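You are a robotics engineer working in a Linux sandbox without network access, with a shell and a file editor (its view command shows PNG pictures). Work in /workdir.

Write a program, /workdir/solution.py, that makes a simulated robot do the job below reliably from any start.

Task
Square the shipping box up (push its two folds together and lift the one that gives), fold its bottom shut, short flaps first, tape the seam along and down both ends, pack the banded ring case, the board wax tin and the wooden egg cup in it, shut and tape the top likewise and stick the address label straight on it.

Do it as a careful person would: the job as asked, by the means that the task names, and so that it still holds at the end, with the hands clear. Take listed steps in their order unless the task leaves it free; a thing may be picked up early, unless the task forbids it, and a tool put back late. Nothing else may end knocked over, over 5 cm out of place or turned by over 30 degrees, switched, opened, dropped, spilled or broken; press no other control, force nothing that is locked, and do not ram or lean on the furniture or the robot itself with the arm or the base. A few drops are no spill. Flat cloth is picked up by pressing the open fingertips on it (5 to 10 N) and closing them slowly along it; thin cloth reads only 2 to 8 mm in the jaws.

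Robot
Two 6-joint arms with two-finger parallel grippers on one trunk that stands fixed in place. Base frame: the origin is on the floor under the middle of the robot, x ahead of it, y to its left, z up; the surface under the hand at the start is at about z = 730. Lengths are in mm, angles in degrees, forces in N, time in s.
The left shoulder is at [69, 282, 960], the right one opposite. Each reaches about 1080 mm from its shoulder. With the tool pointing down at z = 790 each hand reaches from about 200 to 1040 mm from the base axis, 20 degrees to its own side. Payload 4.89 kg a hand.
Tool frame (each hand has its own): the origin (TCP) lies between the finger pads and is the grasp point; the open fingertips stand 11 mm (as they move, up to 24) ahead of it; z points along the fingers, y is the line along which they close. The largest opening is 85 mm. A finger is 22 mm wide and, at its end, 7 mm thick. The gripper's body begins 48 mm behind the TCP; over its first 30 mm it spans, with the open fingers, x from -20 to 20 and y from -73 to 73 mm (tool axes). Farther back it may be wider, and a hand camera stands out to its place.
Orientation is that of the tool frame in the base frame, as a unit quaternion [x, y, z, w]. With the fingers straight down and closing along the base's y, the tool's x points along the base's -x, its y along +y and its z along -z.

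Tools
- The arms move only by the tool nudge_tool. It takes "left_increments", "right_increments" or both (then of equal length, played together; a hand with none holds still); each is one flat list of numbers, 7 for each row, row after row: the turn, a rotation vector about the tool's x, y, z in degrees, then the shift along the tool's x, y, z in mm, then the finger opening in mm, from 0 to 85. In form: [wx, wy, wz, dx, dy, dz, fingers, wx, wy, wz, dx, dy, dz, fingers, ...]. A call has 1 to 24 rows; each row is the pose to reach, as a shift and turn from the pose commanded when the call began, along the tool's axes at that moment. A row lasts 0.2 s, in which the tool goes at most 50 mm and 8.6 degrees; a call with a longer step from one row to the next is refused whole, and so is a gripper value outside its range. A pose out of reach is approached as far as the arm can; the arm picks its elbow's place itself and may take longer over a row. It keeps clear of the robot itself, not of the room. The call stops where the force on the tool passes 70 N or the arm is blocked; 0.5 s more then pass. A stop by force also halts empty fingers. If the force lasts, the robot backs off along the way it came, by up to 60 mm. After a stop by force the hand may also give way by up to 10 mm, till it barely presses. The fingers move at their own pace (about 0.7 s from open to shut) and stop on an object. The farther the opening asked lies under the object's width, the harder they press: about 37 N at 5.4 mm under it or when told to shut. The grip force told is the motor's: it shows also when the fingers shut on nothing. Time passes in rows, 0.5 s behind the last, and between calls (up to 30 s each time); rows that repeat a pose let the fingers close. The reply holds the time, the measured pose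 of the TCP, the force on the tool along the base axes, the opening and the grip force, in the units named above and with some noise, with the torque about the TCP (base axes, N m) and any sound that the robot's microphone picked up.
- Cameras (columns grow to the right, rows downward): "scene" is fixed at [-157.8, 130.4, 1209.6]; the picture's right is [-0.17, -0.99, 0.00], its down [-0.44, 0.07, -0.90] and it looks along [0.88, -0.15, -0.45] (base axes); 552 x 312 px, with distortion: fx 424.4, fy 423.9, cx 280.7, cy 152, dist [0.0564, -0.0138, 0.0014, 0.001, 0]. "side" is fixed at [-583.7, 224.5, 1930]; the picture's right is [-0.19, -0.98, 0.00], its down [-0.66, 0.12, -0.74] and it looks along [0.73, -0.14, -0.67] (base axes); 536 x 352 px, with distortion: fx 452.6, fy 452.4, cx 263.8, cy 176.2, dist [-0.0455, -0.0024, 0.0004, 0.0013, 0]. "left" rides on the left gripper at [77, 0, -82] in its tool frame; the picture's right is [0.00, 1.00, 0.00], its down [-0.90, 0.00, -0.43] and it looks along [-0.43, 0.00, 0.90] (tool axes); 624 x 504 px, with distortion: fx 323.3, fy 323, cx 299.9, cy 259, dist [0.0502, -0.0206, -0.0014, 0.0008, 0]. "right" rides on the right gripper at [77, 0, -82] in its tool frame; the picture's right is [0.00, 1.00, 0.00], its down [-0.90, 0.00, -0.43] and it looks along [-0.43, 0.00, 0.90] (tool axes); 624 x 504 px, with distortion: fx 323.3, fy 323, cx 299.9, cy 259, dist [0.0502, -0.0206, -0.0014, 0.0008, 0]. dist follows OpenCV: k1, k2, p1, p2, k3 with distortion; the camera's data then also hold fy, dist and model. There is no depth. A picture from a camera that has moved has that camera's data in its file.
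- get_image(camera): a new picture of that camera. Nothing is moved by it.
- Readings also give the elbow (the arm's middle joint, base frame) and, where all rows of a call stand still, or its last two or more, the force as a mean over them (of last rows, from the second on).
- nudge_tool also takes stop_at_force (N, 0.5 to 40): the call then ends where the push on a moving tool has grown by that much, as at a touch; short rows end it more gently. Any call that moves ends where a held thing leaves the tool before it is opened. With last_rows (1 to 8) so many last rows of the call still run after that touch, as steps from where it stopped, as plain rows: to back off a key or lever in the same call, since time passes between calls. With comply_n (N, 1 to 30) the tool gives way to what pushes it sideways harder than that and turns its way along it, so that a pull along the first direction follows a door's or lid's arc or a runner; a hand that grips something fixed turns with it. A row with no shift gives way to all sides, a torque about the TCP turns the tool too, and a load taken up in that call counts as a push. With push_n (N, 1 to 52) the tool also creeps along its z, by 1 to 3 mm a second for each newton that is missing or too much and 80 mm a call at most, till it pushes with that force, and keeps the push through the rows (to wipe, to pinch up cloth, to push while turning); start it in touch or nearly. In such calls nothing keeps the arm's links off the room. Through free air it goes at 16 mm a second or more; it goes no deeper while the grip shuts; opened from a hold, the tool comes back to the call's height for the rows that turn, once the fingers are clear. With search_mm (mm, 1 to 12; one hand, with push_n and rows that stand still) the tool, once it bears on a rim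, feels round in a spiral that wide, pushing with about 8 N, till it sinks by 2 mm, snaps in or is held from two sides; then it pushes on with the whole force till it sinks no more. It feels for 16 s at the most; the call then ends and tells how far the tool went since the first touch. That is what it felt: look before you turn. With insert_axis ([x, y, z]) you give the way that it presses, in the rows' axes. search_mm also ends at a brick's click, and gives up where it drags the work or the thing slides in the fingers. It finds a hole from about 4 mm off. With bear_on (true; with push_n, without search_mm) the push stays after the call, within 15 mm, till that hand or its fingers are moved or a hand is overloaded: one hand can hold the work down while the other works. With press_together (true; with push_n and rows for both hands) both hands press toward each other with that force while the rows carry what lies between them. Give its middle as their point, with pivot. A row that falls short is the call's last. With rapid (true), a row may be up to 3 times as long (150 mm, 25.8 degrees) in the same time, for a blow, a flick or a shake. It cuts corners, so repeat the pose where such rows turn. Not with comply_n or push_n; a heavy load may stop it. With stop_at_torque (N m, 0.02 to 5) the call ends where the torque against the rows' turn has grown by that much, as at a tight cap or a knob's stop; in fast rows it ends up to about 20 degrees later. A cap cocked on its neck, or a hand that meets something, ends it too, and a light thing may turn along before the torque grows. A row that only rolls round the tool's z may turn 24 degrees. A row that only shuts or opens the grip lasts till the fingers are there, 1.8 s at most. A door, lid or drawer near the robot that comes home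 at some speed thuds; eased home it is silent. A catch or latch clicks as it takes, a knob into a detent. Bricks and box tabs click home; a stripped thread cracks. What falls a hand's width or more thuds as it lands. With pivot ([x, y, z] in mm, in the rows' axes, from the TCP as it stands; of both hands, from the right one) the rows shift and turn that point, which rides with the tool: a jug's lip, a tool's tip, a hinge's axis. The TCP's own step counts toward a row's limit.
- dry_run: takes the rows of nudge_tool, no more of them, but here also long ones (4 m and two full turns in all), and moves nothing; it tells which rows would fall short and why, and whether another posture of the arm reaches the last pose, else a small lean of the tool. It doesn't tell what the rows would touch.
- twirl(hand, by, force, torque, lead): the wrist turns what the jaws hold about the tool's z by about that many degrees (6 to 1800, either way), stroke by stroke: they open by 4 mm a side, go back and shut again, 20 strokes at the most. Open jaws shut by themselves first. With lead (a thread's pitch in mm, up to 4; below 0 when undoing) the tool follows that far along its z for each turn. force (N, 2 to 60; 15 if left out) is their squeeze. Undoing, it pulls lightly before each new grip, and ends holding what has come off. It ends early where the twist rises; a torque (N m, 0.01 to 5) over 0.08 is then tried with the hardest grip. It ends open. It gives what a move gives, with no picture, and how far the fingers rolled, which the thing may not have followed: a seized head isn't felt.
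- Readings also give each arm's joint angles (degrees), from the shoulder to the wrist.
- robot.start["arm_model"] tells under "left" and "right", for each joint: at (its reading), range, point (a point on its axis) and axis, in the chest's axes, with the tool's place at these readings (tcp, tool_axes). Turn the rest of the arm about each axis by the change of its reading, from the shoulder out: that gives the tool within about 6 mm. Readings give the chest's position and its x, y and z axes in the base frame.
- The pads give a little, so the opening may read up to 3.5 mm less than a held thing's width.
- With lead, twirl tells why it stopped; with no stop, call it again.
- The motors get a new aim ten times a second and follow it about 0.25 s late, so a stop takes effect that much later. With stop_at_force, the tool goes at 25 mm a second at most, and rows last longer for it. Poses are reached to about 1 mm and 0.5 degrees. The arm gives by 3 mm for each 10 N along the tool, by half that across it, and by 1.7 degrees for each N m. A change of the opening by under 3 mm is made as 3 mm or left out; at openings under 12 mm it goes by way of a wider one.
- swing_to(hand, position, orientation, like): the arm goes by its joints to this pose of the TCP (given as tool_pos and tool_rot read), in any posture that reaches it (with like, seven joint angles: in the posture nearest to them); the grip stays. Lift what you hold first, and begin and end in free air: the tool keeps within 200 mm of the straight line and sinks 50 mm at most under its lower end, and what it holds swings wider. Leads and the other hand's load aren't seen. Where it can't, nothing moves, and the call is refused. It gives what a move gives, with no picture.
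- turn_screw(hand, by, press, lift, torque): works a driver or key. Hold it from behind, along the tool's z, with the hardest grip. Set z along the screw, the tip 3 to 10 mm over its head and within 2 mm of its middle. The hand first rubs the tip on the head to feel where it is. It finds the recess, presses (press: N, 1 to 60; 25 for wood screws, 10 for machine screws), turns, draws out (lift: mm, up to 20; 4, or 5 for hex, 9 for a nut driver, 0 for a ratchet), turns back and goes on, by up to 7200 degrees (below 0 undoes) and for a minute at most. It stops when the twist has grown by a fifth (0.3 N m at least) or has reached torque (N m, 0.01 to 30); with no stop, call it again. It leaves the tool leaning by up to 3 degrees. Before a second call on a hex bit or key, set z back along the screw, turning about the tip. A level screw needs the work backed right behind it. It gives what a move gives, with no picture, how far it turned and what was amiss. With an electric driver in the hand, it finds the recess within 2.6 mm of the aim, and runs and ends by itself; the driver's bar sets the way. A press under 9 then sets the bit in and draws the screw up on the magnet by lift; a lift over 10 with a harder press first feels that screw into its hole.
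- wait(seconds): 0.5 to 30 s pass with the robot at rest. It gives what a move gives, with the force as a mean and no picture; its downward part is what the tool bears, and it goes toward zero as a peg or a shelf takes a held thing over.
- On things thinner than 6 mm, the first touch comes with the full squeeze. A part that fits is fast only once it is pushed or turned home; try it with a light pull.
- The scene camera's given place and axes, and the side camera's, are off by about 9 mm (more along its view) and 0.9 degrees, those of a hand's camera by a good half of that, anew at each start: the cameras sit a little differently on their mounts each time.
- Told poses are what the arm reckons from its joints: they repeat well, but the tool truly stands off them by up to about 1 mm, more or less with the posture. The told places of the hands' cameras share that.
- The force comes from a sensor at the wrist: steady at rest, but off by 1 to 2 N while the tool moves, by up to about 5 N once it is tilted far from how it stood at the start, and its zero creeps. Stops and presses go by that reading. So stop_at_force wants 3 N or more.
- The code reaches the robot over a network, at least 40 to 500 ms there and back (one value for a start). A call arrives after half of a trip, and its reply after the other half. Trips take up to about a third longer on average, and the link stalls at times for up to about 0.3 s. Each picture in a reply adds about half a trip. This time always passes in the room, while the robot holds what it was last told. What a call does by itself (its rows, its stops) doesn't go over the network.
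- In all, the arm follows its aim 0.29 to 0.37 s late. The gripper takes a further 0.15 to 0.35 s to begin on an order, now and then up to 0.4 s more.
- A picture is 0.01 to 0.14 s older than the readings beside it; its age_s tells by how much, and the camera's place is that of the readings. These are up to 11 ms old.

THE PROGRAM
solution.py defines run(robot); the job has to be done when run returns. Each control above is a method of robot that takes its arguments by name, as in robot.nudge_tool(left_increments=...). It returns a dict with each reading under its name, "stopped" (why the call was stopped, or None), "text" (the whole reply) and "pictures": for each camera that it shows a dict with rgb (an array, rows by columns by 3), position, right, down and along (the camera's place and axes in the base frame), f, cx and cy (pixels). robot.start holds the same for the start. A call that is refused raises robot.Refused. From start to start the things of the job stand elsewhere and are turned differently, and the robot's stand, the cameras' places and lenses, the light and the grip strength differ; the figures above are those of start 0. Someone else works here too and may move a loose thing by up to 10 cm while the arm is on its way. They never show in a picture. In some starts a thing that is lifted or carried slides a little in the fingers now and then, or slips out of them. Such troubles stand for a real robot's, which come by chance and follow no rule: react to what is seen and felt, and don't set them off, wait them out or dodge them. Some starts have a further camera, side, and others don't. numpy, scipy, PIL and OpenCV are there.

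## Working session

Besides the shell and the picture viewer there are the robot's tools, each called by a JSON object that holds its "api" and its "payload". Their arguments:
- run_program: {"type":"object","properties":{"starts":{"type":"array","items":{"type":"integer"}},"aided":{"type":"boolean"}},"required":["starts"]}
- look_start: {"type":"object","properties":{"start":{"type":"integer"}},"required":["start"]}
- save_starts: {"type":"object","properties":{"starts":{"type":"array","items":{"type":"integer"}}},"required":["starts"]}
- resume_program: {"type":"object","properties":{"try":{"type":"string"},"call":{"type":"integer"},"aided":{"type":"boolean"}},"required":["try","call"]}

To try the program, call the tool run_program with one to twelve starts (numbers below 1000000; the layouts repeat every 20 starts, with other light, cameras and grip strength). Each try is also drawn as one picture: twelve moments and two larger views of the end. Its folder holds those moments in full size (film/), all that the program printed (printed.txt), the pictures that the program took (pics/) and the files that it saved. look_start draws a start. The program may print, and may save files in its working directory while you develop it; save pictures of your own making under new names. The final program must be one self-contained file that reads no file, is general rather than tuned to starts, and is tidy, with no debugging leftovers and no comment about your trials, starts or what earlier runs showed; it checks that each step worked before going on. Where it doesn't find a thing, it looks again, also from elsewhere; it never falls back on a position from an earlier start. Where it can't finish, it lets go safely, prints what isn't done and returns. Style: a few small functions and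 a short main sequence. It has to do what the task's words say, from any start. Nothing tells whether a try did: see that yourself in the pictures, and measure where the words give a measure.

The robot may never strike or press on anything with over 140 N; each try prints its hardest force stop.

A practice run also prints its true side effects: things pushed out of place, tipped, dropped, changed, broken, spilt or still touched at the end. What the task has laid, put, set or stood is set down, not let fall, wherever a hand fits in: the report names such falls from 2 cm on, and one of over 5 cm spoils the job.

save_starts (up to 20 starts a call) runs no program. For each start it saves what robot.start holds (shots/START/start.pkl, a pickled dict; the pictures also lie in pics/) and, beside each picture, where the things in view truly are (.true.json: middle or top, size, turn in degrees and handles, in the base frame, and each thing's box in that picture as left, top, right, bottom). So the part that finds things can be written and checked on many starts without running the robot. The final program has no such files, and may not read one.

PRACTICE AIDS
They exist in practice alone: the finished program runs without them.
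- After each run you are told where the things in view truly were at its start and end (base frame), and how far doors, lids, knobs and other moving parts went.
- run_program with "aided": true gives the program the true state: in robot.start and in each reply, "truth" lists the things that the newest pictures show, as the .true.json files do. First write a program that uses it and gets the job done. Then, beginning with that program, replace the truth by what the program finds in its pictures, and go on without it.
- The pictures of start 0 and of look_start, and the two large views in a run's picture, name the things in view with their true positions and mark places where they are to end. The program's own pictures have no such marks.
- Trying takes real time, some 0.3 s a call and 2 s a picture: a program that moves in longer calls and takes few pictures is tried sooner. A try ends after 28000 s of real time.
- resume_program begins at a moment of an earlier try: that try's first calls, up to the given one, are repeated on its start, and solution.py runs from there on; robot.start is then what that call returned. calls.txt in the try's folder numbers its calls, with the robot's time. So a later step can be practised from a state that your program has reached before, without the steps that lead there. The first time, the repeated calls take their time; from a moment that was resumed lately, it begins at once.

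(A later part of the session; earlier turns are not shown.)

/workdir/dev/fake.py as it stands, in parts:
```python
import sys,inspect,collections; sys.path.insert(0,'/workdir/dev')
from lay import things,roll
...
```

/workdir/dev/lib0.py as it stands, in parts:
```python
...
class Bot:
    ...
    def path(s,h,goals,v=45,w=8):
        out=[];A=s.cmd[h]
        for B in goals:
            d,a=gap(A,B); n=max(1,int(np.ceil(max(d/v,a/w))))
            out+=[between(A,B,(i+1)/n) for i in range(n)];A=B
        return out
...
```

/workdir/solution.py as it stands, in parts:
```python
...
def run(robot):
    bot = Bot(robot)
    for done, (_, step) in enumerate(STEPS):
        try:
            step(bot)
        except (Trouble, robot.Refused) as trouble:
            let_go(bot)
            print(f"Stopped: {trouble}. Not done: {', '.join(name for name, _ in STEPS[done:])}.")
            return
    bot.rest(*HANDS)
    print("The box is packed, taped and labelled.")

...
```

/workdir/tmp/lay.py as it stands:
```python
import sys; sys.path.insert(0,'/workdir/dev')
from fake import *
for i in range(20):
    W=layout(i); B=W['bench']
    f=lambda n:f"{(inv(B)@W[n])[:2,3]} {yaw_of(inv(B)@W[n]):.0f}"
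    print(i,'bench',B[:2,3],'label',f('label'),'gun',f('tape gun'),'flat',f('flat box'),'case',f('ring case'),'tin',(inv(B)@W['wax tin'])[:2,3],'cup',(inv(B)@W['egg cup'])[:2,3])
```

View /workdir/tmp/a.png

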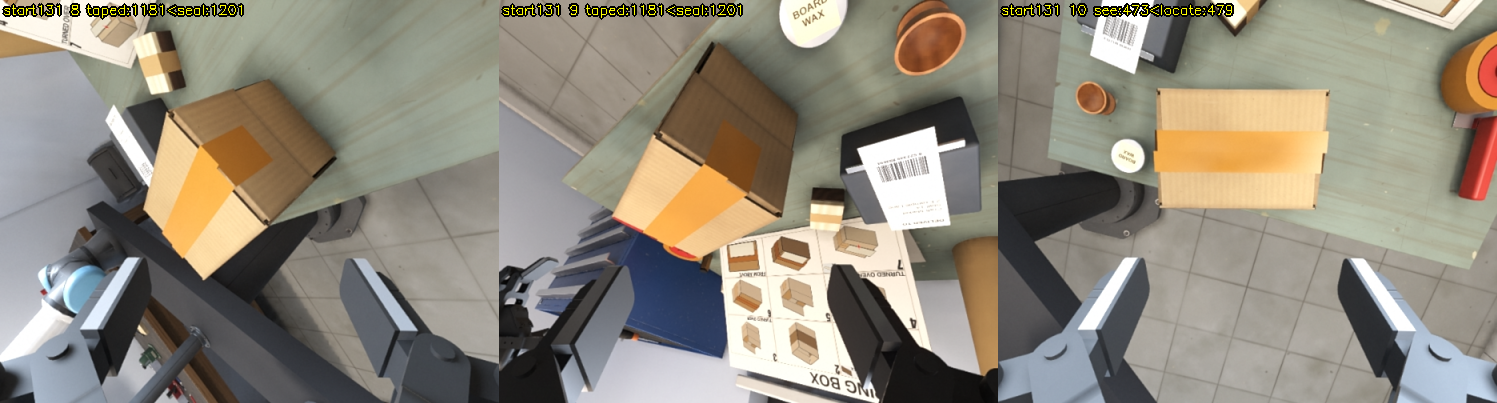

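```bash
cd /workdir; cat > tmp/e.py <<'E'
import sys; sys.path.insert(0,'/workdir/dev'); from ed import *
sub(p3,'''        except (Trouble, robot.Refused) as trouble:
''','''        except Exception as trouble:  # whatever ends the job, the hands must let go safely
''')
E
python tmp/e.py; time (OMP_NUM_THREADS=1 python dev/fake.py 2>&1 | grep -v "^The box" | cut -c1-170); python dev/build.py plain; python -m pyflakes solution.py 2>&1 | head; wc solution.py; grep -n "print\|open(" solution.py
```

```text
0 t=1090 calls=407 ase:r14/50>[-340.  240.] drag turn-22 gun33 gun33
3 t=1091 calls=411 ase:r14/50>[-325.  180.] tin:r14/56>[-267.   43.] drag gun36 gun36
5 t=1102 calls=407 ase:r14/50>[-160.  300.] drag turn-26 gun32 gun32
7 t=1082 calls=397 drag turn15 gun34 gun34
8 t=1082 calls=393 drag turn89 turn75 gun36 gun36
10 t=1150 calls=435 cup:r15/46>[-362.   38.] ase:r14/50>[-340.  150.] tin:r14/56>[-162.  298.] drag turn21 gun-12 gun8
12 t=1095 calls=407 ase:r14/50>[-340.   60.] drag turn37 gun36 gun36
14 t=1106 calls=415 tin:l14/56>[-357.   43.] ase:r14/50>[-280.  135.] drag gun34 gun34
16 t=1071 calls=394 drag turn-35 gun24 gun24
18 t=1121 calls=420 cup:r15/46>[-362.   38.] ase:r11/76>[-340.  150.] drag turn-91 gun31 gun31
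1 t=1076 calls=398 tin:r14/56>[-267.  148.] drag turn17 gun35 gun35
2 t=1140 calls=430 ase:r0/50>[-340.  180.] drag turn36 gun31 gun31
4 t=1123 calls=419 ase:r14/50>[-325.  165.] drag turn23 gun33 gun33
6 t=1087 calls=405 cup:l15/46>[-362.   38.] ase:r14/50>[-340.  150.] drag gun35 gun35
9 t=1129 calls=423 ase:r14/50>[-340.   60.] tin:l14/56>[-357.  178.] drag turn-27 gun33 gun33
11 t=1175 calls=452 ase:r14/50>[290.  60.] tin:l14/56>[-252.   43.] drag ase:r14/50>[-115.  300.] gun32 gun32
13 t=1113 calls=420 ase:r14/50>[-340.  180.] drag turn14 gun34 gun34
15 t=1122 calls=420 ase:r13/76>[-340.  195.] drag turn-27 gun28 gun28
17 t=1099 calls=408 ase:r13/76>[-235.  225.] drag turn12 gun33 gun33
19 t=1050 calls=388 ase:r14/50>[-340.  210.] drag gun35 gun35
mapstar/square_up/overfold                        tabl        n=20 worst -8 @7  [0, 1, 2, 3, 4, 5, 6, 7]
take_gun/take_gun/grip_gun                        ring caser  n=1 worst 5 @1  [1]
grip_gun/grasp/jaws                               ring caser  n=1 worst 5 @1  [1]
seal/lay_tape/return_gun                          ring caser  n=1 worst 5 @1  [1]
release_gun/leave_gun/jaws                        ring caser  n=1 worst 5 @1  [1]
park/park/pick                                    tape gunr   n=1 worst 0 @2  [2]
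pick/grasp/jaws                                   tape gunr   n=1 worst 0 @2  [2]
tip_over/carry/take_box                           trunkl      n=1 worst 19 @15  [15]
turn_flat/turn_flat/m                             ikl         n=1 worst -3 @16 [  24.   81.    9.   90.   90. -111.] [16]
python3.13: No module named pyflakes
 1290  8378 61036 solution.py
1287:            print(f"Stopped: {trouble}. Not done: {', '.join(name for name, _ in STEPS[done:])}.")
1290:    print("The box is packed, taped and labelled.")
real	3m29.693s
user	6m46.480s
sys	0m1.008s
```

{"api": "run_program", "payload": {"starts": [1011,1018,1013,1008,1009,1015,1002,1004,1010,1016]}}

```text
start 1011: the program ran to its end; ended at 1221 s after 502 calls; force stops 0; side effects: none; picture: runs/067_start1011/film.png
truly, at the start (base frame, mm): shipping box middle [626.0, -142.0, 732.0], turned -46.0 degrees; banded ring case middle [816.0, -342.0, 748.0], turned 27.0 degrees; shipping box inside top [598.0, -169.0, 798.0], turned -46.0 degrees; board wax tin middle [459.0, -43.0, 744.0], turned 125.0 degrees; wooden egg cup middle [418.0, 32.0, 750.0], turned 80.0 degrees; address label middle [545.0, 87.0, 805.0], turned -51.0 degrees; label feeder middle [547.0, 89.0, 767.0], turned -51.0 degrees; shipping box back bottom flap middle [661.0, -290.0, 740.0], turned to 0.0 degrees (shut 90.0, open 0.0); shipping box front bottom flap middle [570.0, -197.0, 732.0], turned to 0.0 degrees (shut 90.0, open 0.0); shipping box left bottom flap middle [551.0, -173.0, 738.0], turned to 0.0 degrees (shut 90.0, open 0.0); shipping box right bottom flap middle [685.0, -308.0, 734.0], turned to -0.0 degrees (shut 90.0, open 0.0); shipping box left top flap middle [658.0, -68.0, 738.0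], turned to 0.0 degrees (shut 90.0, open 0.0); wrapping paper roll middle [725.0, 329.0, 855.0], turned -45.0 degrees; shipping box left wall middle [605.0, -120.0, 738.0], turned to 2.0 degrees (shut 90.0, open 0.0); shipping box back wall middle [717.0, -234.0, 740.0], turned to 178.0 degrees (shut 90.0, open 0.0); shipping box front top flap middle [682.0, -86.0, 732.0], turned to 0.0 degrees (shut 90.0, open 0.0)
truly, at the end (base frame, mm): shipping box middle [612.0, -98.0, 777.0], turned -34.0 degrees; banded ring case middle [607.0, -187.0, 756.0], turned 94.0 degrees; shipping box inside top [575.0, -154.0, 738.0], turned -34.0 degrees; board wax tin middle [558.0, -108.0, 751.0], turned 163.0 degrees; wooden egg cup middle [543.0, -173.0, 756.0], turned 120.0 degrees; address label middle [599.0, -130.0, 825.0], turned -123.0 degrees; shipping box back top flap middle [561.0, -185.0, 823.0], turned to 90.2 degrees (shut 90.0, open 0.0); shipping box back wall middle [543.0, -213.0, 777.0], turned to 92.8 degrees (shut 90.0, open 0.0); wrapping paper roll middle [725.0, 329.0, 855.0], turned -45.0 degrees; shipping box right top flap middle [630.0, -192.0, 819.0], turned to 90.0 degrees (shut 90.0, open 0.0); shipping box left top flap middle [525.0, -119.0, 819.0], turned to 90.0 degrees (shut 90.0, open 0.0); shipping box front top flap middle [594.0, -126.0, 823.0], turned to 90.4 degrees (shut 90.0, open 0.0); shipping box right wall middle [658.0, -209.0, 777.0], turned to 87.2 degrees (shut 90.0, open 0.0); shipping box back bottom flap middle [561.0, -185.0, 732.0], turned to 90.0 degrees (shut 90.0, open 0.0); shipping box left wall middle [497.0, -102.0, 777.0], turned to 87.2 degrees (shut 90.0, open 0.0)
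truly, parts that move: shipping box back bottom flap turns from 90 (shut) to 0 (open) degrees: 0 at the start, 0 to 90.4 on the way, 90 at the end; shipping box front bottom flap turns from 90 (shut) to 0 (open) degrees: 0 at the start, 0 to 91.7 on the way, 90 at the end; shipping box left bottom flap turns from 90 (shut) to 0 (open) degrees: 0 at the start, -0.1 to 117.3 on the way, 89.6 at the end; shipping box right bottom flap turns from 90 (shut) to 0 (open) degrees: -0 at the start, -0 to 115.3 on the way, 89.6 at the end; shipping box left top flap turns from 90 (shut) to 0 (open) degrees: 0 at the start, 0 to 116 on the way, 90 at the end; shipping box left wall turns from 90 (shut) to 0 (open) degrees: 2 at the start, 2 to 135 on the way, 87.2 at the end; shipping box back wall turns from 90 (shut) to 0 (open) degrees: 178 at the start, 45 to 178 on the way, 92.8 at the end; shipping box front top flap turns from 90 (shut) to 0 (open) degrees: 0 at the start, 0 to 90.4 on the way, 90.4 at the end
The box is packed, taped and labelled.

start 1018: the program ran to its end; ended at 1128 s after 515 calls; force stops 0; side effects: none; picture: runs/067_start1018/film.png
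truly, at the start (base frame, mm): shipping box middle [662.0, -86.0, 732.0], turned 41.0 degrees; banded ring case middle [815.0, -169.0, 748.0], turned 37.0 degrees; shipping box inside top [688.0, -115.0, 798.0], turned 41.0 degrees; board wax tin middle [407.0, 19.0, 744.0], turned 37.0 degrees; wooden egg cup middle [497.0, 51.0, 750.0], turned -173.0 degrees; address label middle [587.0, 177.0, 805.0], turned -42.0 degrees; label feeder middle [589.0, 179.0, 767.0], turned -42.0 degrees; wrapping paper roll middle [725.0, 400.0, 855.0], turned -45.0 degrees; shipping box left bottom flap middle [689.0, -162.0, 738.0], turned to 0.0 degrees (shut 90.0, open 0.0); shipping box back top flap middle [707.0, 59.0, 740.0], turned to 0.0 degrees (shut 90.0, open 0.0); shipping box right top flap middle [733.0, 76.0, 734.0], turned to -0.0 degrees (shut 90.0, open 0.0); shipping box front bottom flap middle [714.0, -145.0, 732.0], turned to 0.0 degrees (shut 90.0, open 0.0); shipping box left wall middle [640.0, -106.0, 738.0], turned to 2.0 degrees (shut 90.0, open 0.0); shipping box front top flap middle [610.0, -27.0, 732.0], turned to 0.0 degrees (shut 90.0, open 0.0); packing leaflet middle [919.0, 156.0, 863.0], turned -40.0 degrees; shipping box back wall middle [760.0, 0.0, 740.0], turned to 178.0 degrees (shut 90.0, open 0.0)
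truly, at the end (base frame, mm): shipping box middle [608.0, -28.0, 777.0], turned -32.0 degrees; banded ring case middle [608.0, -115.0, 756.0], turned 98.0 degrees; shipping box inside top [572.0, -85.0, 738.0], turned -32.0 degrees; board wax tin middle [556.0, -42.0, 751.0], turned 45.0 degrees; wooden egg cup middle [539.0, -103.0, 756.0], turned -102.0 degrees; address label middle [596.0, -58.0, 825.0], turned -121.0 degrees; wrapping paper roll middle [725.0, 400.0, 855.0], turned -45.0 degrees; shipping box back top flap middle [560.0, -117.0, 823.0], turned to 90.2 degrees (shut 90.0, open 0.0); label feeder middle [589.0, 179.0, 767.0], turned -42.0 degrees; shipping box back wall middle [542.0, -145.0, 777.0], turned to 92.8 degrees (shut 90.0, open 0.0); shipping box right top flap middle [628.0, -121.0, 819.0], turned to 90.0 degrees (shut 90.0, open 0.0)
truly, parts that move: shipping box left bottom flap turns from 90 (shut) to 0 (open) degrees: 0 at the start, 0 to 117.1 on the way, 89.6 at the end; shipping box back top flap turns from 90 (shut) to 0 (open) degrees: 0 at the start, -0.4 to 91.2 on the way, 90.2 at the end; shipping box right top flap turns from 90 (shut) to 0 (open) degrees: -0 at the start, -0 to 117.2 on the way, 90 at the end; shipping box front bottom flap turns from 90 (shut) to 0 (open) degrees: 0 at the start, -0.2 to 91.3 on the way, 90 at the end; shipping box left wall turns from 90 (shut) to 0 (open) degrees: 2 at the start, 2 to 135 on the way, 87.2 at the end; shipping box front top flap turns from 90 (shut) to 0 (open) degrees: 0 at the start, -0.6 to 90.4 on the way, 90.4 at the end; shipping box back wall turns from 90 (shut) to 0 (open) degrees: 178 at the start, 45 to 178 on the way, 92.8 at the end; shipping box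 left top flap turns from 90 (shut) to 0 (open) degrees: 0 at the start, 0 to 116.2 on the way, 90 at the end
Stopped: the label was not seen to lie straight. Not done: stick the label on.

start 1013: the program ran to its end; ended at 1104 s after 489 calls; force stops 0; side effects: none; picture: runs/067_start1013/film.png
truly, at the start (base frame, mm): shipping box middle [605.0, -118.0, 732.0], turned -59.0 degrees; banded ring case middle [786.0, -78.0, 748.0], turned 35.0 degrees; shipping box inside top [571.0, -138.0, 798.0], turned -59.0 degrees; board wax tin middle [391.0, 15.0, 744.0], turned -123.0 degrees; wooden egg cup middle [508.0, 105.0, 750.0], turned -148.0 degrees; address label middle [597.0, 233.0, 805.0], turned -43.0 degrees; wrapping paper roll middle [690.0, 364.0, 855.0], turned -45.0 degrees; label feeder middle [599.0, 235.0, 767.0], turned -43.0 degrees; shipping box back bottom flap middle [604.0, -269.0, 740.0], turned to 0.0 degrees (shut 90.0, open 0.0); shipping box right bottom flap middle [622.0, -293.0, 734.0], turned to -0.0 degrees (shut 90.0, open 0.0); shipping box back wall middle [672.0, -229.0, 740.0], turned to 178.0 degrees (shut 90.0, open 0.0); shipping box right wall middle [687.0, -255.0, 734.0], turned to 2.0 degrees (shut 90.0, open 0.0); shipping box front bottom flap middle [538.0, -158.0, 732.0], turned to 0.0 degrees (shut 90.0, open 0.0); shipping box back top flap middle [739.0, -189.0, 740.0], turned to 0.0 degrees (shut 90.0, open 0.0); packing leaflet middle [896.0, 120.0, 863.0], turned -42.0 degrees; shipping box right top flap middle [751.0, -217.0, 734.0], turned to -0.0 degrees (shut 90.0, open 0.0)
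truly, at the end (base frame, mm): shipping box middle [574.0, -64.0, 777.0], turned -33.0 degrees; banded ring case middle [573.0, -151.0, 756.0], turned 96.0 degrees; shipping box inside top [537.0, -120.0, 738.0], turned -33.0 degrees; board wax tin middle [517.0, -74.0, 751.0], turned -116.0 degrees; wooden egg cup middle [505.0, -136.0, 756.0], turned -120.0 degrees; address label middle [557.0, -93.0, 825.0], turned -123.0 degrees; wrapping paper roll middle [690.0, 364.0, 855.0], turned -45.0 degrees; shipping box back top flap middle [524.0, -151.0, 823.0], turned to 90.2 degrees (shut 90.0, open 0.0); shipping box back wall middle [506.0, -179.0, 777.0], turned to 92.8 degrees (shut 90.0, open 0.0); label feeder middle [599.0, 235.0, 767.0], turned -43.0 degrees; shipping box right top flap middle [592.0, -157.0, 819.0], turned to 90.0 degrees (shut 90.0, open 0.0); shipping box left top flap middle [487.0, -85.0, 819.0], turned to 90.0 degrees (shut 90.0, open 0.0); shipping box right wall middle [621.0, -174.0, 777.0], turned to 87.2 degrees (shut 90.0, open 0.0); shipping box front top flap middle [556.0, -91.0, 823.0], turned to 90.4 degrees (shut 90.0, open 0.0); shipping box back bottom flap middle [524.0, -151.0, 732.0], turned to 90.0 degrees (shut 90.0, open 0.0)
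truly, parts that move: shipping box back bottom flap turns from 90 (shut) to 0 (open) degrees: 0 at the start, 0 to 90.4 on the way, 90 at the end; shipping box right bottom flap turns from 90 (shut) to 0 (open) degrees: -0 at the start, -0 to 115 on the way, 89.6 at the end; shipping box back wall turns from 90 (shut) to 0 (open) degrees: 178 at the start, 45.1 to 178 on the way, 92.8 at the end; shipping box right wall turns from 90 (shut) to 0 (open) degrees: 2 at the start, 2 to 134.9 on the way, 87.2 at the end; shipping box front bottom flap turns from 90 (shut) to 0 (open) degrees: 0 at the start, 0 to 91.6 on the way, 90 at the end; shipping box back top flap turns from 90 (shut) to 0 (open) degrees: 0 at the start, -0.5 to 91.2 on the way, 90.2 at the end; shipping box right top flap turns from 90 (shut) to 0 (open) degrees: -0 at the start, -0 to 118 on the way, 90 at the end; shipping box left top flap turns from 90 (shut) to 0 (open) degrees: 0 at the start, 0 to 115.2 on the way, 90 at the end
The box is packed, taped and labelled.

start 1008: the program ran to its end; ended at 638 s after 268 calls; force stops 0; side effects: none; picture: runs/067_start1008/film.png
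truly, at the start (base frame, mm): shipping box middle [709.0, -36.0, 732.0], turned 151.0 degrees; banded ring case middle [843.0, -352.0, 748.0], turned 113.0 degrees; shipping box inside top [728.0, -2.0, 798.0], turned 151.0 degrees; board wax tin middle [397.0, 128.0, 744.0], turned -70.0 degrees; wooden egg cup middle [454.0, 208.0, 750.0], turned 156.0 degrees; address label middle [642.0, 267.0, 805.0], turned -45.0 degrees; wrapping paper roll middle [760.0, 435.0, 855.0], turned -45.0 degrees; label feeder middle [644.0, 269.0, 767.0], turned -45.0 degrees; shipping box left top flap middle [698.0, -116.0, 738.0], turned to 0.0 degrees (shut 90.0, open 0.0); packing leaflet middle [947.0, 169.0, 863.0], turned -45.0 degrees; shipping box front top flap middle [670.0, -105.0, 732.0], turned to 0.0 degrees (shut 90.0, open 0.0); shipping box back bottom flap middle [633.0, 96.0, 740.0], turned to 0.0 degrees (shut 90.0, open 0.0); shipping box right bottom flap middle [605.0, 107.0, 734.0], turned to -0.0 degrees (shut 90.0, open 0.0); shipping box back top flap middle [557.0, -42.0, 740.0], turned to 0.0 degrees (shut 90.0, open 0.0); shipping box left wall middle [735.0, -51.0, 738.0], turned to 2.0 degrees (shut 90.0, open 0.0); shipping box right top flap middle [532.0, -24.0, 734.0], turned to -0.0 degrees (shut 90.0, open 0.0)
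truly, at the end (base frame, mm): shipping box middle [479.0, -55.0, 841.0], turned -52.0 degrees; banded ring case middle [843.0, -352.0, 748.0], turned 113.0 degrees; shipping box inside top [531.0, -14.0, 881.0], turned -52.0 degrees; board wax tin middle [397.0, 128.0, 744.0], turned -70.0 degrees; wooden egg cup middle [454.0, 208.0, 750.0], turned 156.0 degrees; address label middle [642.0, 267.0, 805.0], turned -45.0 degrees; wrapping paper roll middle [760.0, 435.0, 855.0], turned -45.0 degrees; label feeder middle [644.0, 269.0, 767.0], turned -45.0 degrees; shipping box right bottom flap middle [574.0, -66.0, 883.0], turned to 90.0 degrees (shut 90.0, open 0.0); shipping box left wall middle [474.0, 60.0, 841.0], turned to 87.0 degrees (shut 90.0, open 0.0); shipping box right wall middle [593.0, -93.0, 841.0], turned to 87.0 degrees (shut 90.0, open 0.0); shipping box front bottom flap middle [505.0, -35.0, 887.0], turned to 90.3 degrees (shut 90.0, open 0.0); shipping box left bottom flap middle [493.0, 33.0, 883.0], turned to 90.0 degrees (shut 90.0, open 0.0)
truly, parts that move: shipping box left top flap turns from 90 (shut) to 0 (open) degrees: 0 at the start, 0 to 0.3 on the way, 0.3 at the end; shipping box front top flap turns from 90 (shut) to 0 (open) degrees: 0 at the start, -0.6 to 1.9 on the way, -0 at the end; shipping box back bottom flap turns from 90 (shut) to 0 (open) degrees: 0 at the start, 0 to 90.4 on the way, 90.3 at the end; shipping box right bottom flap turns from 90 (shut) to 0 (open) degrees: -0 at the start, -0.1 to 115.7 on the way, 90 at the end; shipping box back top flap turns from 90 (shut) to 0 (open) degrees: 0 at the start, -0.5 to 2.8 on the way, 0.7 at the end; shipping box left wall turns from 90 (shut) to 0 (open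) degrees: 2 at the start, 2 to 135 on the way, 87 at the end; shipping box right top flap turns from 90 (shut) to 0 (open) degrees: -0 at the start, -0 to 0.6 on the way, 0.6 at the end; shipping box back wall turns from 90 (shut) to 0 (open) degrees: 178 at the start, 45 to 178 on the way, 93 at the end
Stopped: the flaps do not look shut. Not done: shut and tape its bottom, turn it upright, pack the goods, shut and tape its top, stick the label on.

start 1009: the program ran to its end; ended at 1212 s after 519 calls; force stops 0; side effects: none; picture: runs/067_start1009/film.png
truly, at the start (base frame, mm): shipping box middle [663.0, 3.0, 732.0], turned -18.0 degrees; banded ring case middle [718.0, -217.0, 748.0], turned -5.0 degrees; shipping box inside top [651.0, -34.0, 798.0], turned -18.0 degrees; board wax tin middle [464.0, 35.0, 744.0], turned -106.0 degrees; wooden egg cup middle [513.0, 124.0, 750.0], turned 177.0 degrees; address label middle [585.0, 274.0, 805.0], turned -46.0 degrees; label feeder middle [587.0, 276.0, 767.0], turned -46.0 degrees; wrapping paper roll middle [725.0, 399.0, 855.0], turned -45.0 degrees; shipping box back bottom flap middle [762.0, -111.0, 740.0], turned to 0.0 degrees (shut 90.0, open 0.0); shipping box front bottom flap middle [639.0, -72.0, 732.0], turned to 0.0 degrees (shut 90.0, open 0.0); shipping box left bottom flap middle [611.0, -59.0, 738.0], turned to 0.0 degrees (shut 90.0, open 0.0); shipping box right bottom flap middle [792.0, -117.0, 734.0], turned to -0.0 degrees (shut 90.0, open 0.0); shipping box left top flap middle [657.0, 84.0, 738.0], turned to 0.0 degrees (shut 90.0, open 0.0); shipping box back wall middle [786.0, -36.0, 740.0], turned to 178.0 degrees (shut 90.0, open 0.0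); shipping box left wall middle [634.0, 12.0, 738.0], turned to 2.0 degrees (shut 90.0, open 0.0); shipping box front top flap middle [687.0, 78.0, 732.0], turned to 0.0 degrees (shut 90.0, open 0.0)
truly, at the end (base frame, mm): shipping box middle [607.0, -29.0, 777.0], turned -33.0 degrees; banded ring case middle [604.0, -115.0, 756.0], turned 96.0 degrees; shipping box inside top [570.0, -85.0, 738.0], turned -33.0 degrees; board wax tin middle [547.0, -38.0, 751.0], turned 160.0 degrees; wooden egg cup middle [538.0, -103.0, 756.0], turned -111.0 degrees; address label middle [585.0, -59.0, 825.0], turned -123.0 degrees; wrapping paper roll middle [725.0, 399.0, 855.0], turned -45.0 degrees; label feeder middle [587.0, 276.0, 767.0], turned -46.0 degrees; shipping box back top flap middle [556.0, -116.0, 823.0], turned to 90.3 degrees (shut 90.0, open 0.0); shipping box back wall middle [538.0, -143.0, 777.0], turned to 92.0 degrees (shut 90.0, open 0.0); shipping box right top flap middle [625.0, -121.0, 819.0], turned to 90.0 degrees (shut 90.0, open 0.0)
truly, parts that move: shipping box back bottom flap turns from 90 (shut) to 0 (open) degrees: 0 at the start, 0 to 90.4 on the way, 90 at the end; shipping box front bottom flap turns from 90 (shut) to 0 (open) degrees: 0 at the start, 0 to 92.3 on the way, 90 at the end; shipping box left bottom flap turns from 90 (shut) to 0 (open) degrees: 0 at the start, -0.2 to 118.1 on the way, 89.6 at the end; shipping box right bottom flap turns from 90 (shut) to 0 (open) degrees: -0 at the start, -0 to 115.7 on the way, 89.6 at the end; shipping box left top flap turns from 90 (shut) to 0 (open) degrees: 0 at the start, 0 to 116.2 on the way, 90 at the end; shipping box back wall turns from 90 (shut) to 0 (open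) degrees: 178 at the start, 45 to 178 on the way, 92 at the end; shipping box left wall turns from 90 (shut) to 0 (open) degrees: 2 at the start, 2 to 135 on the way, 88 at the end; shipping box front top flap turns from 90 (shut) to 0 (open) degrees: 0 at the start, 0 to 90.4 on the way, 90.3 at the end
The box is packed, taped and labelled.

start 1015: the program ran to its end; ended at 1156 s after 507 calls; force stops 0; side effects: none; picture: runs/067_start1015/film.png
truly, at the start (base frame, mm): shipping box middle [510.0, -138.0, 732.0], turned -18.0 degrees; banded ring case middle [736.0, -335.0, 748.0], turned 78.0 degrees; shipping box inside top [498.0, -176.0, 798.0], turned -18.0 degrees; board wax tin middle [365.0, -44.0, 744.0], turned 17.0 degrees; wooden egg cup middle [706.0, -6.0, 750.0], turned -80.0 degrees; address label middle [568.0, 136.0, 805.0], turned -46.0 degrees; label feeder middle [570.0, 138.0, 767.0], turned -46.0 degrees; red tape gun middle [852.0, -352.0, 759.0], turned 67.0 degrees; shipping box back bottom flap middle [610.0, -253.0, 740.0], turned to 0.0 degrees (shut 90.0, open 0.0); wrapping paper roll middle [689.0, 293.0, 855.0], turned -45.0 degrees; shipping box left top flap middle [504.0, -57.0, 738.0], turned to 0.0 degrees (shut 90.0, open 0.0); shipping box front top flap middle [534.0, -63.0, 732.0], turned to 0.0 degrees (shut 90.0, open 0.0); shipping box right wall middle [663.0, -187.0, 734.0], turned to 2.0 degrees (shut 90.0, open 0.0); shipping box back top flap middle [658.0, -103.0, 740.0], turned to 0.0 degrees (shut 90.0, open 0.0); shipping box back wall middle [634.0, -178.0, 740.0], turned to 178.0 degrees (shut 90.0, open 0.0); shipping box left wall middle [481.0, -129.0, 738.0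], turned to 2.0 degrees (shut 90.0, open 0.0)
truly, at the end (base frame, mm): shipping box middle [576.0, -134.0, 777.0], turned -33.0 degrees; banded ring case middle [567.0, -220.0, 756.0], turned -84.0 degrees; shipping box inside top [540.0, -190.0, 738.0], turned -33.0 degrees; board wax tin middle [519.0, -143.0, 751.0], turned -38.0 degrees; wooden egg cup middle [507.0, -209.0, 756.0], turned 69.0 degrees; address label middle [561.0, -163.0, 825.0], turned -122.0 degrees; shipping box back top flap middle [527.0, -221.0, 823.0], turned to 90.2 degrees (shut 90.0, open 0.0); shipping box back wall middle [509.0, -249.0, 777.0], turned to 92.8 degrees (shut 90.0, open 0.0); shipping box right top flap middle [595.0, -227.0, 819.0], turned to 90.0 degrees (shut 90.0, open 0.0); wrapping paper roll middle [689.0, 293.0, 855.0], turned -45.0 degrees; shipping box left top flap middle [490.0, -156.0, 819.0], turned to 90.0 degrees (shut 90.0, open 0.0); shipping box front top flap middle [558.0, -162.0, 823.0], turned to 90.4 degrees (shut 90.0, open 0.0); shipping box right wall middle [624.0, -244.0, 777.0], turned to 87.2 degrees (shut 90.0, open 0.0); shipping box back bottom flap middle [527.0, -221.0, 732.0], turned to 90.0 degrees (shut 90.0, open 0.0); shipping box left wall middle [461.0, -139.0, 777.0], turned to 87.2 degrees (shut 90.0, open 0.0); shipping box left bottom flap middle [490.0, -156.0, 735.0], turned to 89.7 degrees (shut 90.0, open 0.0)
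truly, parts that move: shipping box back bottom flap turns from 90 (shut) to 0 (open) degrees: 0 at the start, 0 to 90.4 on the way, 90 at the end; shipping box left top flap turns from 90 (shut) to 0 (open) degrees: 0 at the start, 0 to 115.5 on the way, 90 at the end; shipping box front top flap turns from 90 (shut) to 0 (open) degrees: 0 at the start, 0 to 90.4 on the way, 90.4 at the end; shipping box right wall turns from 90 (shut) to 0 (open) degrees: 2 at the start, 2 to 135 on the way, 87.2 at the end; shipping box back top flap turns from 90 (shut) to 0 (open) degrees: 0 at the start, -0.9 to 91.2 on the way, 90.2 at the end; shipping box back wall turns from 90 (shut) to 0 (open) degrees: 178 at the start, 45 to 178 on the way, 92.8 at the end; shipping box left wall turns from 90 (shut) to 0 (open) degrees: 2 at the start, 2 to 135 on the way, 87.2 at the end; shipping box left bottom flap turns from 90 (shut) to 0 (open) degrees: 0 at the start, 0 to 118.7 on the way, 89.7 at the end
The box is packed, taped and labelled.

start 1002: the program ran to its end; ended at 1275 s after 493 calls; force stops 0; side effects: none; picture: runs/067_start1002/film.png
truly, at the start (base frame, mm): shipping box middle [680.0, -149.0, 732.0], turned -81.0 degrees; banded ring case middle [888.0, -304.0, 748.0], turned 36.0 degrees; shipping box inside top [641.0, -156.0, 798.0], turned -81.0 degrees; board wax tin middle [641.0, 27.0, 744.0], turned -130.0 degrees; wooden egg cup middle [471.0, -64.0, 750.0], turned -77.0 degrees; address label middle [670.0, 166.0, 805.0], turned -51.0 degrees; label feeder middle [672.0, 168.0, 767.0], turned -51.0 degrees; wrapping paper roll middle [760.0, 293.0, 855.0], turned -45.0 degrees; shipping box right bottom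 flap middle [633.0, -319.0, 734.0], turned to -0.0 degrees (shut 90.0, open 0.0); shipping box right wall middle [707.0, -307.0, 734.0], turned to 2.0 degrees (shut 90.0, open 0.0); shipping box back bottom flap middle [624.0, -290.0, 740.0], turned to 0.0 degrees (shut 90.0, open 0.0); shipping box back wall middle [702.0, -277.0, 740.0], turned to 178.0 degrees (shut 90.0, open 0.0); shipping box right top flap middle [780.0, -295.0, 734.0], turned to -0.0 degrees (shut 90.0, open 0.0); shipping box left wall middle [675.0, -120.0, 738.0], turned to 2.0 degrees (shut 90.0, open 0.0); shipping box left top flap middle [749.0, -107.0, 738.0], turned to 0.0 degrees (shut 90.0, open 0.0); shipping box back top flap middle [779.0, -265.0, 740.0], turned to 0.0 degrees (shut 90.0, open 0.0)
truly, at the end (base frame, mm): shipping box middle [645.0, -133.0, 777.0], turned -33.0 degrees; banded ring case middle [643.0, -215.0, 756.0], turned 95.0 degrees; shipping box inside top [609.0, -189.0, 738.0], turned -33.0 degrees; board wax tin middle [592.0, -140.0, 751.0], turned -178.0 degrees; wooden egg cup middle [575.0, -206.0, 756.0], turned 93.0 degrees; address label middle [626.0, -161.0, 825.0], turned -123.0 degrees; shipping box back top flap middle [596.0, -220.0, 823.0], turned to 90.2 degrees (shut 90.0, open 0.0); shipping box back wall middle [578.0, -248.0, 777.0], turned to 92.8 degrees (shut 90.0, open 0.0); shipping box left top flap middle [559.0, -154.0, 819.0], turned to 90.0 degrees (shut 90.0, open 0.0); shipping box right top flap middle [664.0, -226.0, 819.0], turned to 90.0 degrees (shut 90.0, open 0.0); shipping box front top flap middle [627.0, -160.0, 823.0], turned to 90.4 degrees (shut 90.0, open 0.0); wrapping paper roll middle [760.0, 293.0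, 855.0], turned -45.0 degrees; shipping box left wall middle [530.0, -138.0, 777.0], turned to 87.2 degrees (shut 90.0, open 0.0); shipping box back bottom flap middle [596.0, -220.0, 732.0], turned to 90.0 degrees (shut 90.0, open 0.0); shipping box right wall middle [693.0, -243.0, 777.0], turned to 87.2 degrees (shut 90.0, open 0.0); shipping box left bottom flap middle [559.0, -154.0, 735.0], turned to 89.6 degrees (shut 90.0, open 0.0)
truly, parts that move: shipping box right bottom flap turns from 90 (shut) to 0 (open) degrees: -0 at the start, -0 to 112 on the way, 89.6 at the end; shipping box right wall turns from 90 (shut) to 0 (open) degrees: 2 at the start, 2 to 135 on the way, 87.2 at the end; shipping box back bottom flap turns from 90 (shut) to 0 (open) degrees: 0 at the start, -0.7 to 90.4 on the way, 90 at the end; shipping box back wall turns from 90 (shut) to 0 (open) degrees: 178 at the start, 45 to 178 on the way, 92.8 at the end; shipping box right top flap turns from 90 (shut) to 0 (open) degrees: -0 at the start, -0.1 to 117.3 on the way, 90 at the end; shipping box left wall turns from 90 (shut) to 0 (open) degrees: 2 at the start, 2 to 135 on the way, 87.2 at the end; shipping box left top flap turns from 90 (shut) to 0 (open) degrees: 0 at the start, 0 to 114.8 on the way, 90 at the end; shipping box back top flap turns from 90 (shut) to 0 (open) degrees: 0 at the start, -0.7 to 91.2 on the way, 90.2 at the end
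The box is packed, taped and labelled.

start 1004: the program ran to its end; ended at 1116 s after 476 calls; force stops 0; side effects: none; picture: runs/067_start1004/film.png
truly, at the start (base frame, mm): shipping box middle [593.0, -102.0, 732.0], turned -68.0 degrees; banded ring case middle [788.0, -449.0, 748.0], turned 166.0 degrees; shipping box inside top [556.0, -117.0, 798.0], turned -68.0 degrees; board wax tin middle [734.0, 55.0, 744.0], turned -180.0 degrees; wooden egg cup middle [401.0, -3.0, 750.0], turned -129.0 degrees; address label middle [605.0, 126.0, 805.0], turned -58.0 degrees; label feeder middle [608.0, 128.0, 767.0], turned -58.0 degrees; wrapping paper roll middle [760.0, 293.0, 855.0], turned -45.0 degrees; shipping box back bottom flap middle [568.0, -252.0, 740.0], turned to 0.0 degrees (shut 90.0, open 0.0); shipping box right bottom flap middle [583.0, -278.0, 734.0], turned to -0.0 degrees (shut 90.0, open 0.0); shipping box back wall middle [642.0, -222.0, 740.0], turned to 178.0 degrees (shut 90.0, open 0.0); shipping box right wall middle [653.0, -251.0, 734.0], turned to 2.0 degrees (shut 90.0, open 0.0); shipping box front bottom flap middle [520.0, -131.0, 732.0], turned to 0.0 degrees (shut 90.0, open 0.0); shipping box left top flap middle [652.0, -46.0, 738.0], turned to 0.0 degrees (shut 90.0, open 0.0); shipping box left bottom flap middle [512.0, -102.0, 738.0], turned to 0.0 degrees (shut 90.0, open 0.0); shipping box left wall middle [582.0, -74.0, 738.0], turned to 2.0 degrees (shut 90.0, open 0.0)
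truly, at the end (base frame, mm): shipping box middle [645.0, -133.0, 777.0], turned -34.0 degrees; banded ring case middle [642.0, -219.0, 756.0], turned -86.0 degrees; shipping box inside top [608.0, -189.0, 738.0], turned -34.0 degrees; board wax tin middle [595.0, -141.0, 751.0], turned -160.0 degrees; wooden egg cup middle [577.0, -204.0, 756.0], turned -42.0 degrees; address label middle [625.0, -161.0, 825.0], turned -124.0 degrees; shipping box back top flap middle [594.0, -220.0, 823.0], turned to 90.2 degrees (shut 90.0, open 0.0); shipping box back wall middle [576.0, -247.0, 777.0], turned to 92.8 degrees (shut 90.0, open 0.0); shipping box left top flap middle [559.0, -154.0, 819.0], turned to 90.0 degrees (shut 90.0, open 0.0); shipping box right top flap middle [663.0, -227.0, 819.0], turned to 90.0 degrees (shut 90.0, open 0.0); shipping box front top flap middle [627.0, -161.0, 823.0], turned to 90.4 degrees (shut 90.0, open 0.0); wrapping paper roll middle [760.0, 293.0, 855.0], turned -45.0 degrees; shipping box left wall middle [530.0, -136.0, 777.0], turned to 87.2 degrees (shut 90.0, open 0.0); shipping box back bottom flap middle [594.0, -220.0, 732.0], turned to 90.0 degrees (shut 90.0, open 0.0); shipping box right wall middle [691.0, -244.0, 777.0], turned to 87.2 degrees (shut 90.0, open 0.0); shipping box left bottom flap middle [559.0, -154.0, 735.0], turned to 89.6 degrees (shut 90.0, open 0.0)
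truly, parts that move: shipping box back bottom flap turns from 90 (shut) to 0 (open) degrees: 0 at the start, -0.9 to 90.4 on the way, 90 at the end; shipping box right bottom flap turns from 90 (shut) to 0 (open) degrees: -0 at the start, -0 to 114.2 on the way, 89.6 at the end; shipping box back wall turns from 90 (shut) to 0 (open) degrees: 178 at the start, 45 to 178 on the way, 92.8 at the end; shipping box right wall turns from 90 (shut) to 0 (open) degrees: 2 at the start, 2 to 135 on the way, 87.2 at the end; shipping box front bottom flap turns from 90 (shut) to 0 (open) degrees: 0 at the start, 0 to 91.2 on the way, 90 at the end; shipping box left top flap turns from 90 (shut) to 0 (open) degrees: 0 at the start, 0 to 116.7 on the way, 90 at the end; shipping box left bottom flap turns from 90 (shut) to 0 (open) degrees: 0 at the start, -0.1 to 120.7 on the way, 89.6 at the end; shipping box left wall turns from 90 (shut) to 0 (open) degrees: 2 at the start, 2 to 135 on the way, 87.2 at the end
The box is packed, taped and labelled.

start 1010: the program ran to its end; ended at 1256 s after 571 calls; force stops 0; side effects: none; picture: runs/067_start1010/film.png
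truly, at the start (base frame, mm): shipping box middle [809.0, -71.0, 732.0], turned -66.0 degrees; banded ring case middle [897.0, -331.0, 748.0], turned 162.0 degrees; shipping box inside top [773.0, -88.0, 798.0], turned -66.0 degrees; board wax tin middle [706.0, 67.0, 744.0], turned -43.0 degrees; wooden egg cup middle [554.0, 60.0, 750.0], turned 150.0 degrees; address label middle [707.0, 228.0, 805.0], turned -45.0 degrees; label feeder middle [710.0, 231.0, 767.0], turned -45.0 degrees; wrapping paper roll middle [866.0, 400.0, 855.0], turned -45.0 degrees; shipping box back bottom flap middle [790.0, -222.0, 740.0], turned to 0.0 degrees (shut 90.0, open 0.0); shipping box left bottom flap middle [728.0, -75.0, 738.0], turned to 0.0 degrees (shut 90.0, open 0.0); shipping box right bottom flap middle [806.0, -248.0, 734.0], turned to -0.0 degrees (shut 90.0, open 0.0); shipping box left wall middle [797.0, -44.0, 738.0], turned to 2.0 degrees (shut 90.0, open 0.0); shipping box front bottom flap middle [737.0, -104.0, 732.0], turned to 0.0 degrees (shut 90.0, open 0.0); shipping box left top flap middle [865.0, -13.0, 738.0], turned to 0.0 degrees (shut 90.0, open 0.0)
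truly, at the end (base frame, mm): shipping box middle [708.0, 12.0, 777.0], turned -33.0 degrees; banded ring case middle [705.0, -76.0, 756.0], turned 97.0 degrees; shipping box inside top [672.0, -44.0, 738.0], turned -33.0 degrees; board wax tin middle [651.0, 6.0, 751.0], turned 7.0 degrees; wooden egg cup middle [638.0, -61.0, 756.0], turned -136.0 degrees; address label middle [690.0, -18.0, 825.0], turned -122.0 degrees
truly, parts that move: shipping box back bottom flap turns from 90 (shut) to 0 (open) degrees: 0 at the start, -0.8 to 90.4 on the way, 90 at the end; shipping box left bottom flap turns from 90 (shut) to 0 (open) degrees: 0 at the start, -0.1 to 120.2 on the way, 89.6 at the end; shipping box right bottom flap turns from 90 (shut) to 0 (open) degrees: -0 at the start, -0.1 to 112 on the way, 89.6 at the end; shipping box left wall turns from 90 (shut) to 0 (open) degrees: 2 at the start, 2 to 135 on the way, 87.1 at the end; shipping box front bottom flap turns from 90 (shut) to 0 (open) degrees: 0 at the start, 0 to 91.2 on the way, 90 at the end; shipping box left top flap turns from 90 (shut) to 0 (open) degrees: 0 at the start, 0 to 116.5 on the way, 90 at the end; shipping box front top flap turns from 90 (shut) to 0 (open) degrees: 0 at the start, -0.6 to 90.4 on the way, 90.4 at the end; shipping box back wall turns from 90 (shut) to 0 (open) degrees: 178 at the start, 45 to 178 on the way, 92.9 at the end
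The box is packed, taped and labelled.

start 1016: the program ran to its end; ended at 1209 s after 458 calls; force stops 0; side effects: none; picture: runs/067_start1016/film.png
truly, at the start (base frame, mm): shipping box middle [758.0, -128.0, 732.0], turned -10.0 degrees; banded ring case middle [905.0, -398.0, 748.0], turned 116.0 degrees; shipping box inside top [751.0, -167.0, 798.0], turned -10.0 degrees; board wax tin middle [663.0, 92.0, 744.0], turned 159.0 degrees; wooden egg cup middle [541.0, 84.0, 750.0], turned -130.0 degrees; address label middle [703.0, 229.0, 805.0], turned -38.0 degrees; label feeder middle [704.0, 231.0, 767.0], turned -38.0 degrees; shipping box left bottom flap middle [715.0, -197.0, 738.0], turned to 0.0 degrees (shut 90.0, open 0.0); wrapping paper roll middle [831.0, 364.0, 855.0], turned -45.0 degrees; shipping box front bottom flap middle [744.0, -206.0, 732.0], turned to 0.0 degrees (shut 90.0, open 0.0); shipping box left top flap middle [741.0, -49.0, 738.0], turned to 0.0 degrees (shut 90.0, open 0.0); shipping box back bottom flap middle [872.0, -228.0, 740.0], turned to 0.0 degrees (shut 90.0, open 0.0); shipping box left wall middle [728.0, -123.0, 738.0], turned to 2.0 degrees (shut 90.0, open 0.0); shipping box front top flap middle [771.0, -50.0, 732.0], turned to 0.0 degrees (shut 90.0, open 0.0); shipping box right bottom flap middle [903.0, -229.0, 734.0], turned to -0.0 degrees (shut 90.0, open 0.0); shipping box back wall middle [886.0, -150.0, 740.0], turned to 178.0 degrees (shut 90.0, open 0.0)
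truly, at the end (base frame, mm): shipping box middle [708.0, -57.0, 777.0], turned -32.0 degrees; banded ring case middle [708.0, -145.0, 756.0], turned 98.0 degrees; shipping box inside top [673.0, -114.0, 738.0], turned -32.0 degrees; board wax tin middle [652.0, -65.0, 751.0], turned 126.0 degrees; wooden egg cup middle [640.0, -134.0, 756.0], turned -71.0 degrees; address label middle [692.0, -87.0, 825.0], turned -122.0 degrees; shipping box back top flap middle [660.0, -146.0, 823.0], turned to 90.2 degrees (shut 90.0, open 0.0); shipping box back wall middle [643.0, -174.0, 777.0], turned to 92.8 degrees (shut 90.0, open 0.0); label feeder middle [704.0, 231.0, 767.0], turned -38.0 degrees
truly, parts that move: shipping box left bottom flap turns from 90 (shut) to 0 (open) degrees: 0 at the start, -0.1 to 120.4 on the way, 89.6 at the end; shipping box front bottom flap turns from 90 (shut) to 0 (open) degrees: 0 at the start, 0 to 91.2 on the way, 90 at the end; shipping box left top flap turns from 90 (shut) to 0 (open) degrees: 0 at the start, 0 to 114.9 on the way, 90 at the end; shipping box back bottom flap turns from 90 (shut) to 0 (open) degrees: 0 at the start, -0.8 to 90.4 on the way, 90 at the end; shipping box left wall turns from 90 (shut) to 0 (open) degrees: 2 at the start, 2 to 135 on the way, 87.2 at the end; shipping box front top flap turns from 90 (shut) to 0 (open) degrees: 0 at the start, 0 to 90.4 on the way, 90.4 at the end; shipping box right bottom flap turns from 90 (shut) to 0 (open) degrees: -0 at the start, -0 to 112.6 on the way, 89.6 at the end; shipping box back wall turns from 90 (shut) to 0 (open) degrees: 178 at the start, 45 to 178 on the way, 92.8 at the end
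The box is packed, taped and labelled.
```

```bash
cd /workdir; ls runs/067_start1008/pics | grep png | tr '\n' ' '; echo; ls runs/067_start1018/pics | grep png | tail -8 | tr '\n' ' '; echo; sed -n '150,270p' runs/067_start1008/calls.txt | cut -c1-150
```

```text
000_left.png 000_right.png 000_scene.png 000_side.png 006_left.png 010_left.png 014_left.png 018_left.png 024_right.png 029_right.png 033_right.png 036_right.png 043_right.png 053_right.png 067_right.png 081_right.png 090_right.png 127_right.png 162_right.png 165_right.png 193_right.png 197_right.png 201_right.png 207_right.png 244_right.png 253_right.png 256_right.png 268_right.png 277_right.png 291_right.png 294_right.png 297_left.png 308_right.png 
519_right.png 522_left.png 527_right.png 530_right.png 536_left.png 543_left.png 565_right.png 568_right.png 
150 362.7 s wait
151 368.9 s nudge_tool
152 370.1 s wait
153 373.2 s nudge_tool
154 374.3 s nudge_tool
155 377.4 s nudge_tool
156 377.7 s get_image
157 379.1 s nudge_tool
158 381.6 s nudge_tool
159 381.8 s get_image
160 384.0 s nudge_tool
161 389.8 s nudge_tool
162 394.0 s nudge_tool
163 394.3 s get_image
164 397.1 s nudge_tool
165 399.2 s nudge_tool
166 404.8 s nudge_tool
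167 410.3 s nudge_tool
168 410.6 s get_image
169 412.0 s wait
170 415.5 s nudge_tool
171 416.8 s wait
172 418.2 s nudge_tool
173 419.5 s wait
174 425.1 s nudge_tool
175 429.8 s nudge_tool
176 432.5 s nudge_tool
177 433.7 s wait
178 435.0 s nudge_tool
179 436.3 s wait
180 437.3 s nudge_tool
181 438.6 s wait
182 440.6 s nudge_tool
183 442.9 s nudge_tool
184 443.9 s nudge_tool
185 445.0 s nudge_tool
186 448.7 s nudge_tool
187 451.1 s nudge_tool
188 456.8 s nudge_tool
189 459.9 s nudge_tool
190 465.6 s nudge_tool
191 468.9 s nudge_tool
192 470.1 s nudge_tool
193 471.4 s wait
194 472.6 s nudge_tool
195 473.9 s wait
196 477.5 s nudge_tool
197 481.6 s nudge_tool
198 483.6 s nudge_tool
199 486.5 s nudge_tool
200 487.6 s nudge_tool
201 491.1 s nudge_tool
202 491.3 s get_image
203 497.4 s nudge_tool
204 501.6 s nudge_tool
205 502.9 s wait
206 504.5 s nudge_tool
207 506.2 s nudge_tool
208 507.3 s nudge_tool
209 510.8 s nudge_tool
210 511.1 s get_image
211 513.8 s nudge_tool
212 515.1 s nudge_tool
213 515.3 s get_image
214 517.6 s nudge_tool
215 520.5 s nudge_tool
216 523.2 s nudge_tool
217 525.0 s nudge_tool
218 527.9 s nudge_tool
219 531.1 s nudge_tool
220 532.9 s nudge_tool
221 534.7 s nudge_tool
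222 536.4 s nudge_tool
223 538.3 s nudge_tool
224 538.5 s get_image
225 540.8 s nudge_tool
226 546.5 s nudge_tool
227 548.9 s nudge_tool
228 553.4 s nudge_tool
229 555.0 s nudge_tool
230 556.7 s nudge_tool
231 558.0 s nudge_tool
232 562.6 s nudge_tool
233 562.9 s get_image
234 565.4 s nudge_tool
235 571.0 s nudge_tool
236 574.3 s nudge_tool
237 577.0 s nudge_tool
238 579.3 s nudge_tool
239 584.0 s nudge_tool
240 585.0 s nudge_tool
241 586.5 s nudge_tool
242 588.4 s nudge_tool
243 590.1 s nudge_tool
244 594.0 s nudge_tool
245 594.2 s get_image
246 596.6 s nudge_tool
247 599.3 s nudge_tool
248 599.5 s get_image
249 600.7 s nudge_tool
250 603.8 s nudge_tool
251 604.0 s get_image
252 605.3 s nudge_tool
253 608.3 s nudge_tool
254 609.4 s nudge_tool
255 612.7 s nudge_tool
256 614.6 s nudge_tool
257 615.8 s wait
258 619.5 s nudge_tool
259 620.8 s wait
260 621.9 s nudge_tool
261 623.7 s nudge_tool
262 624.0 s get_image
263 625.7 s nudge_tool
264 627.6 s nudge_tool
265 628.7 s nudge_tool
266 632.0 s nudge_tool
267 633.0 s nudge_tool
268 637.5 s nudge_tool
```

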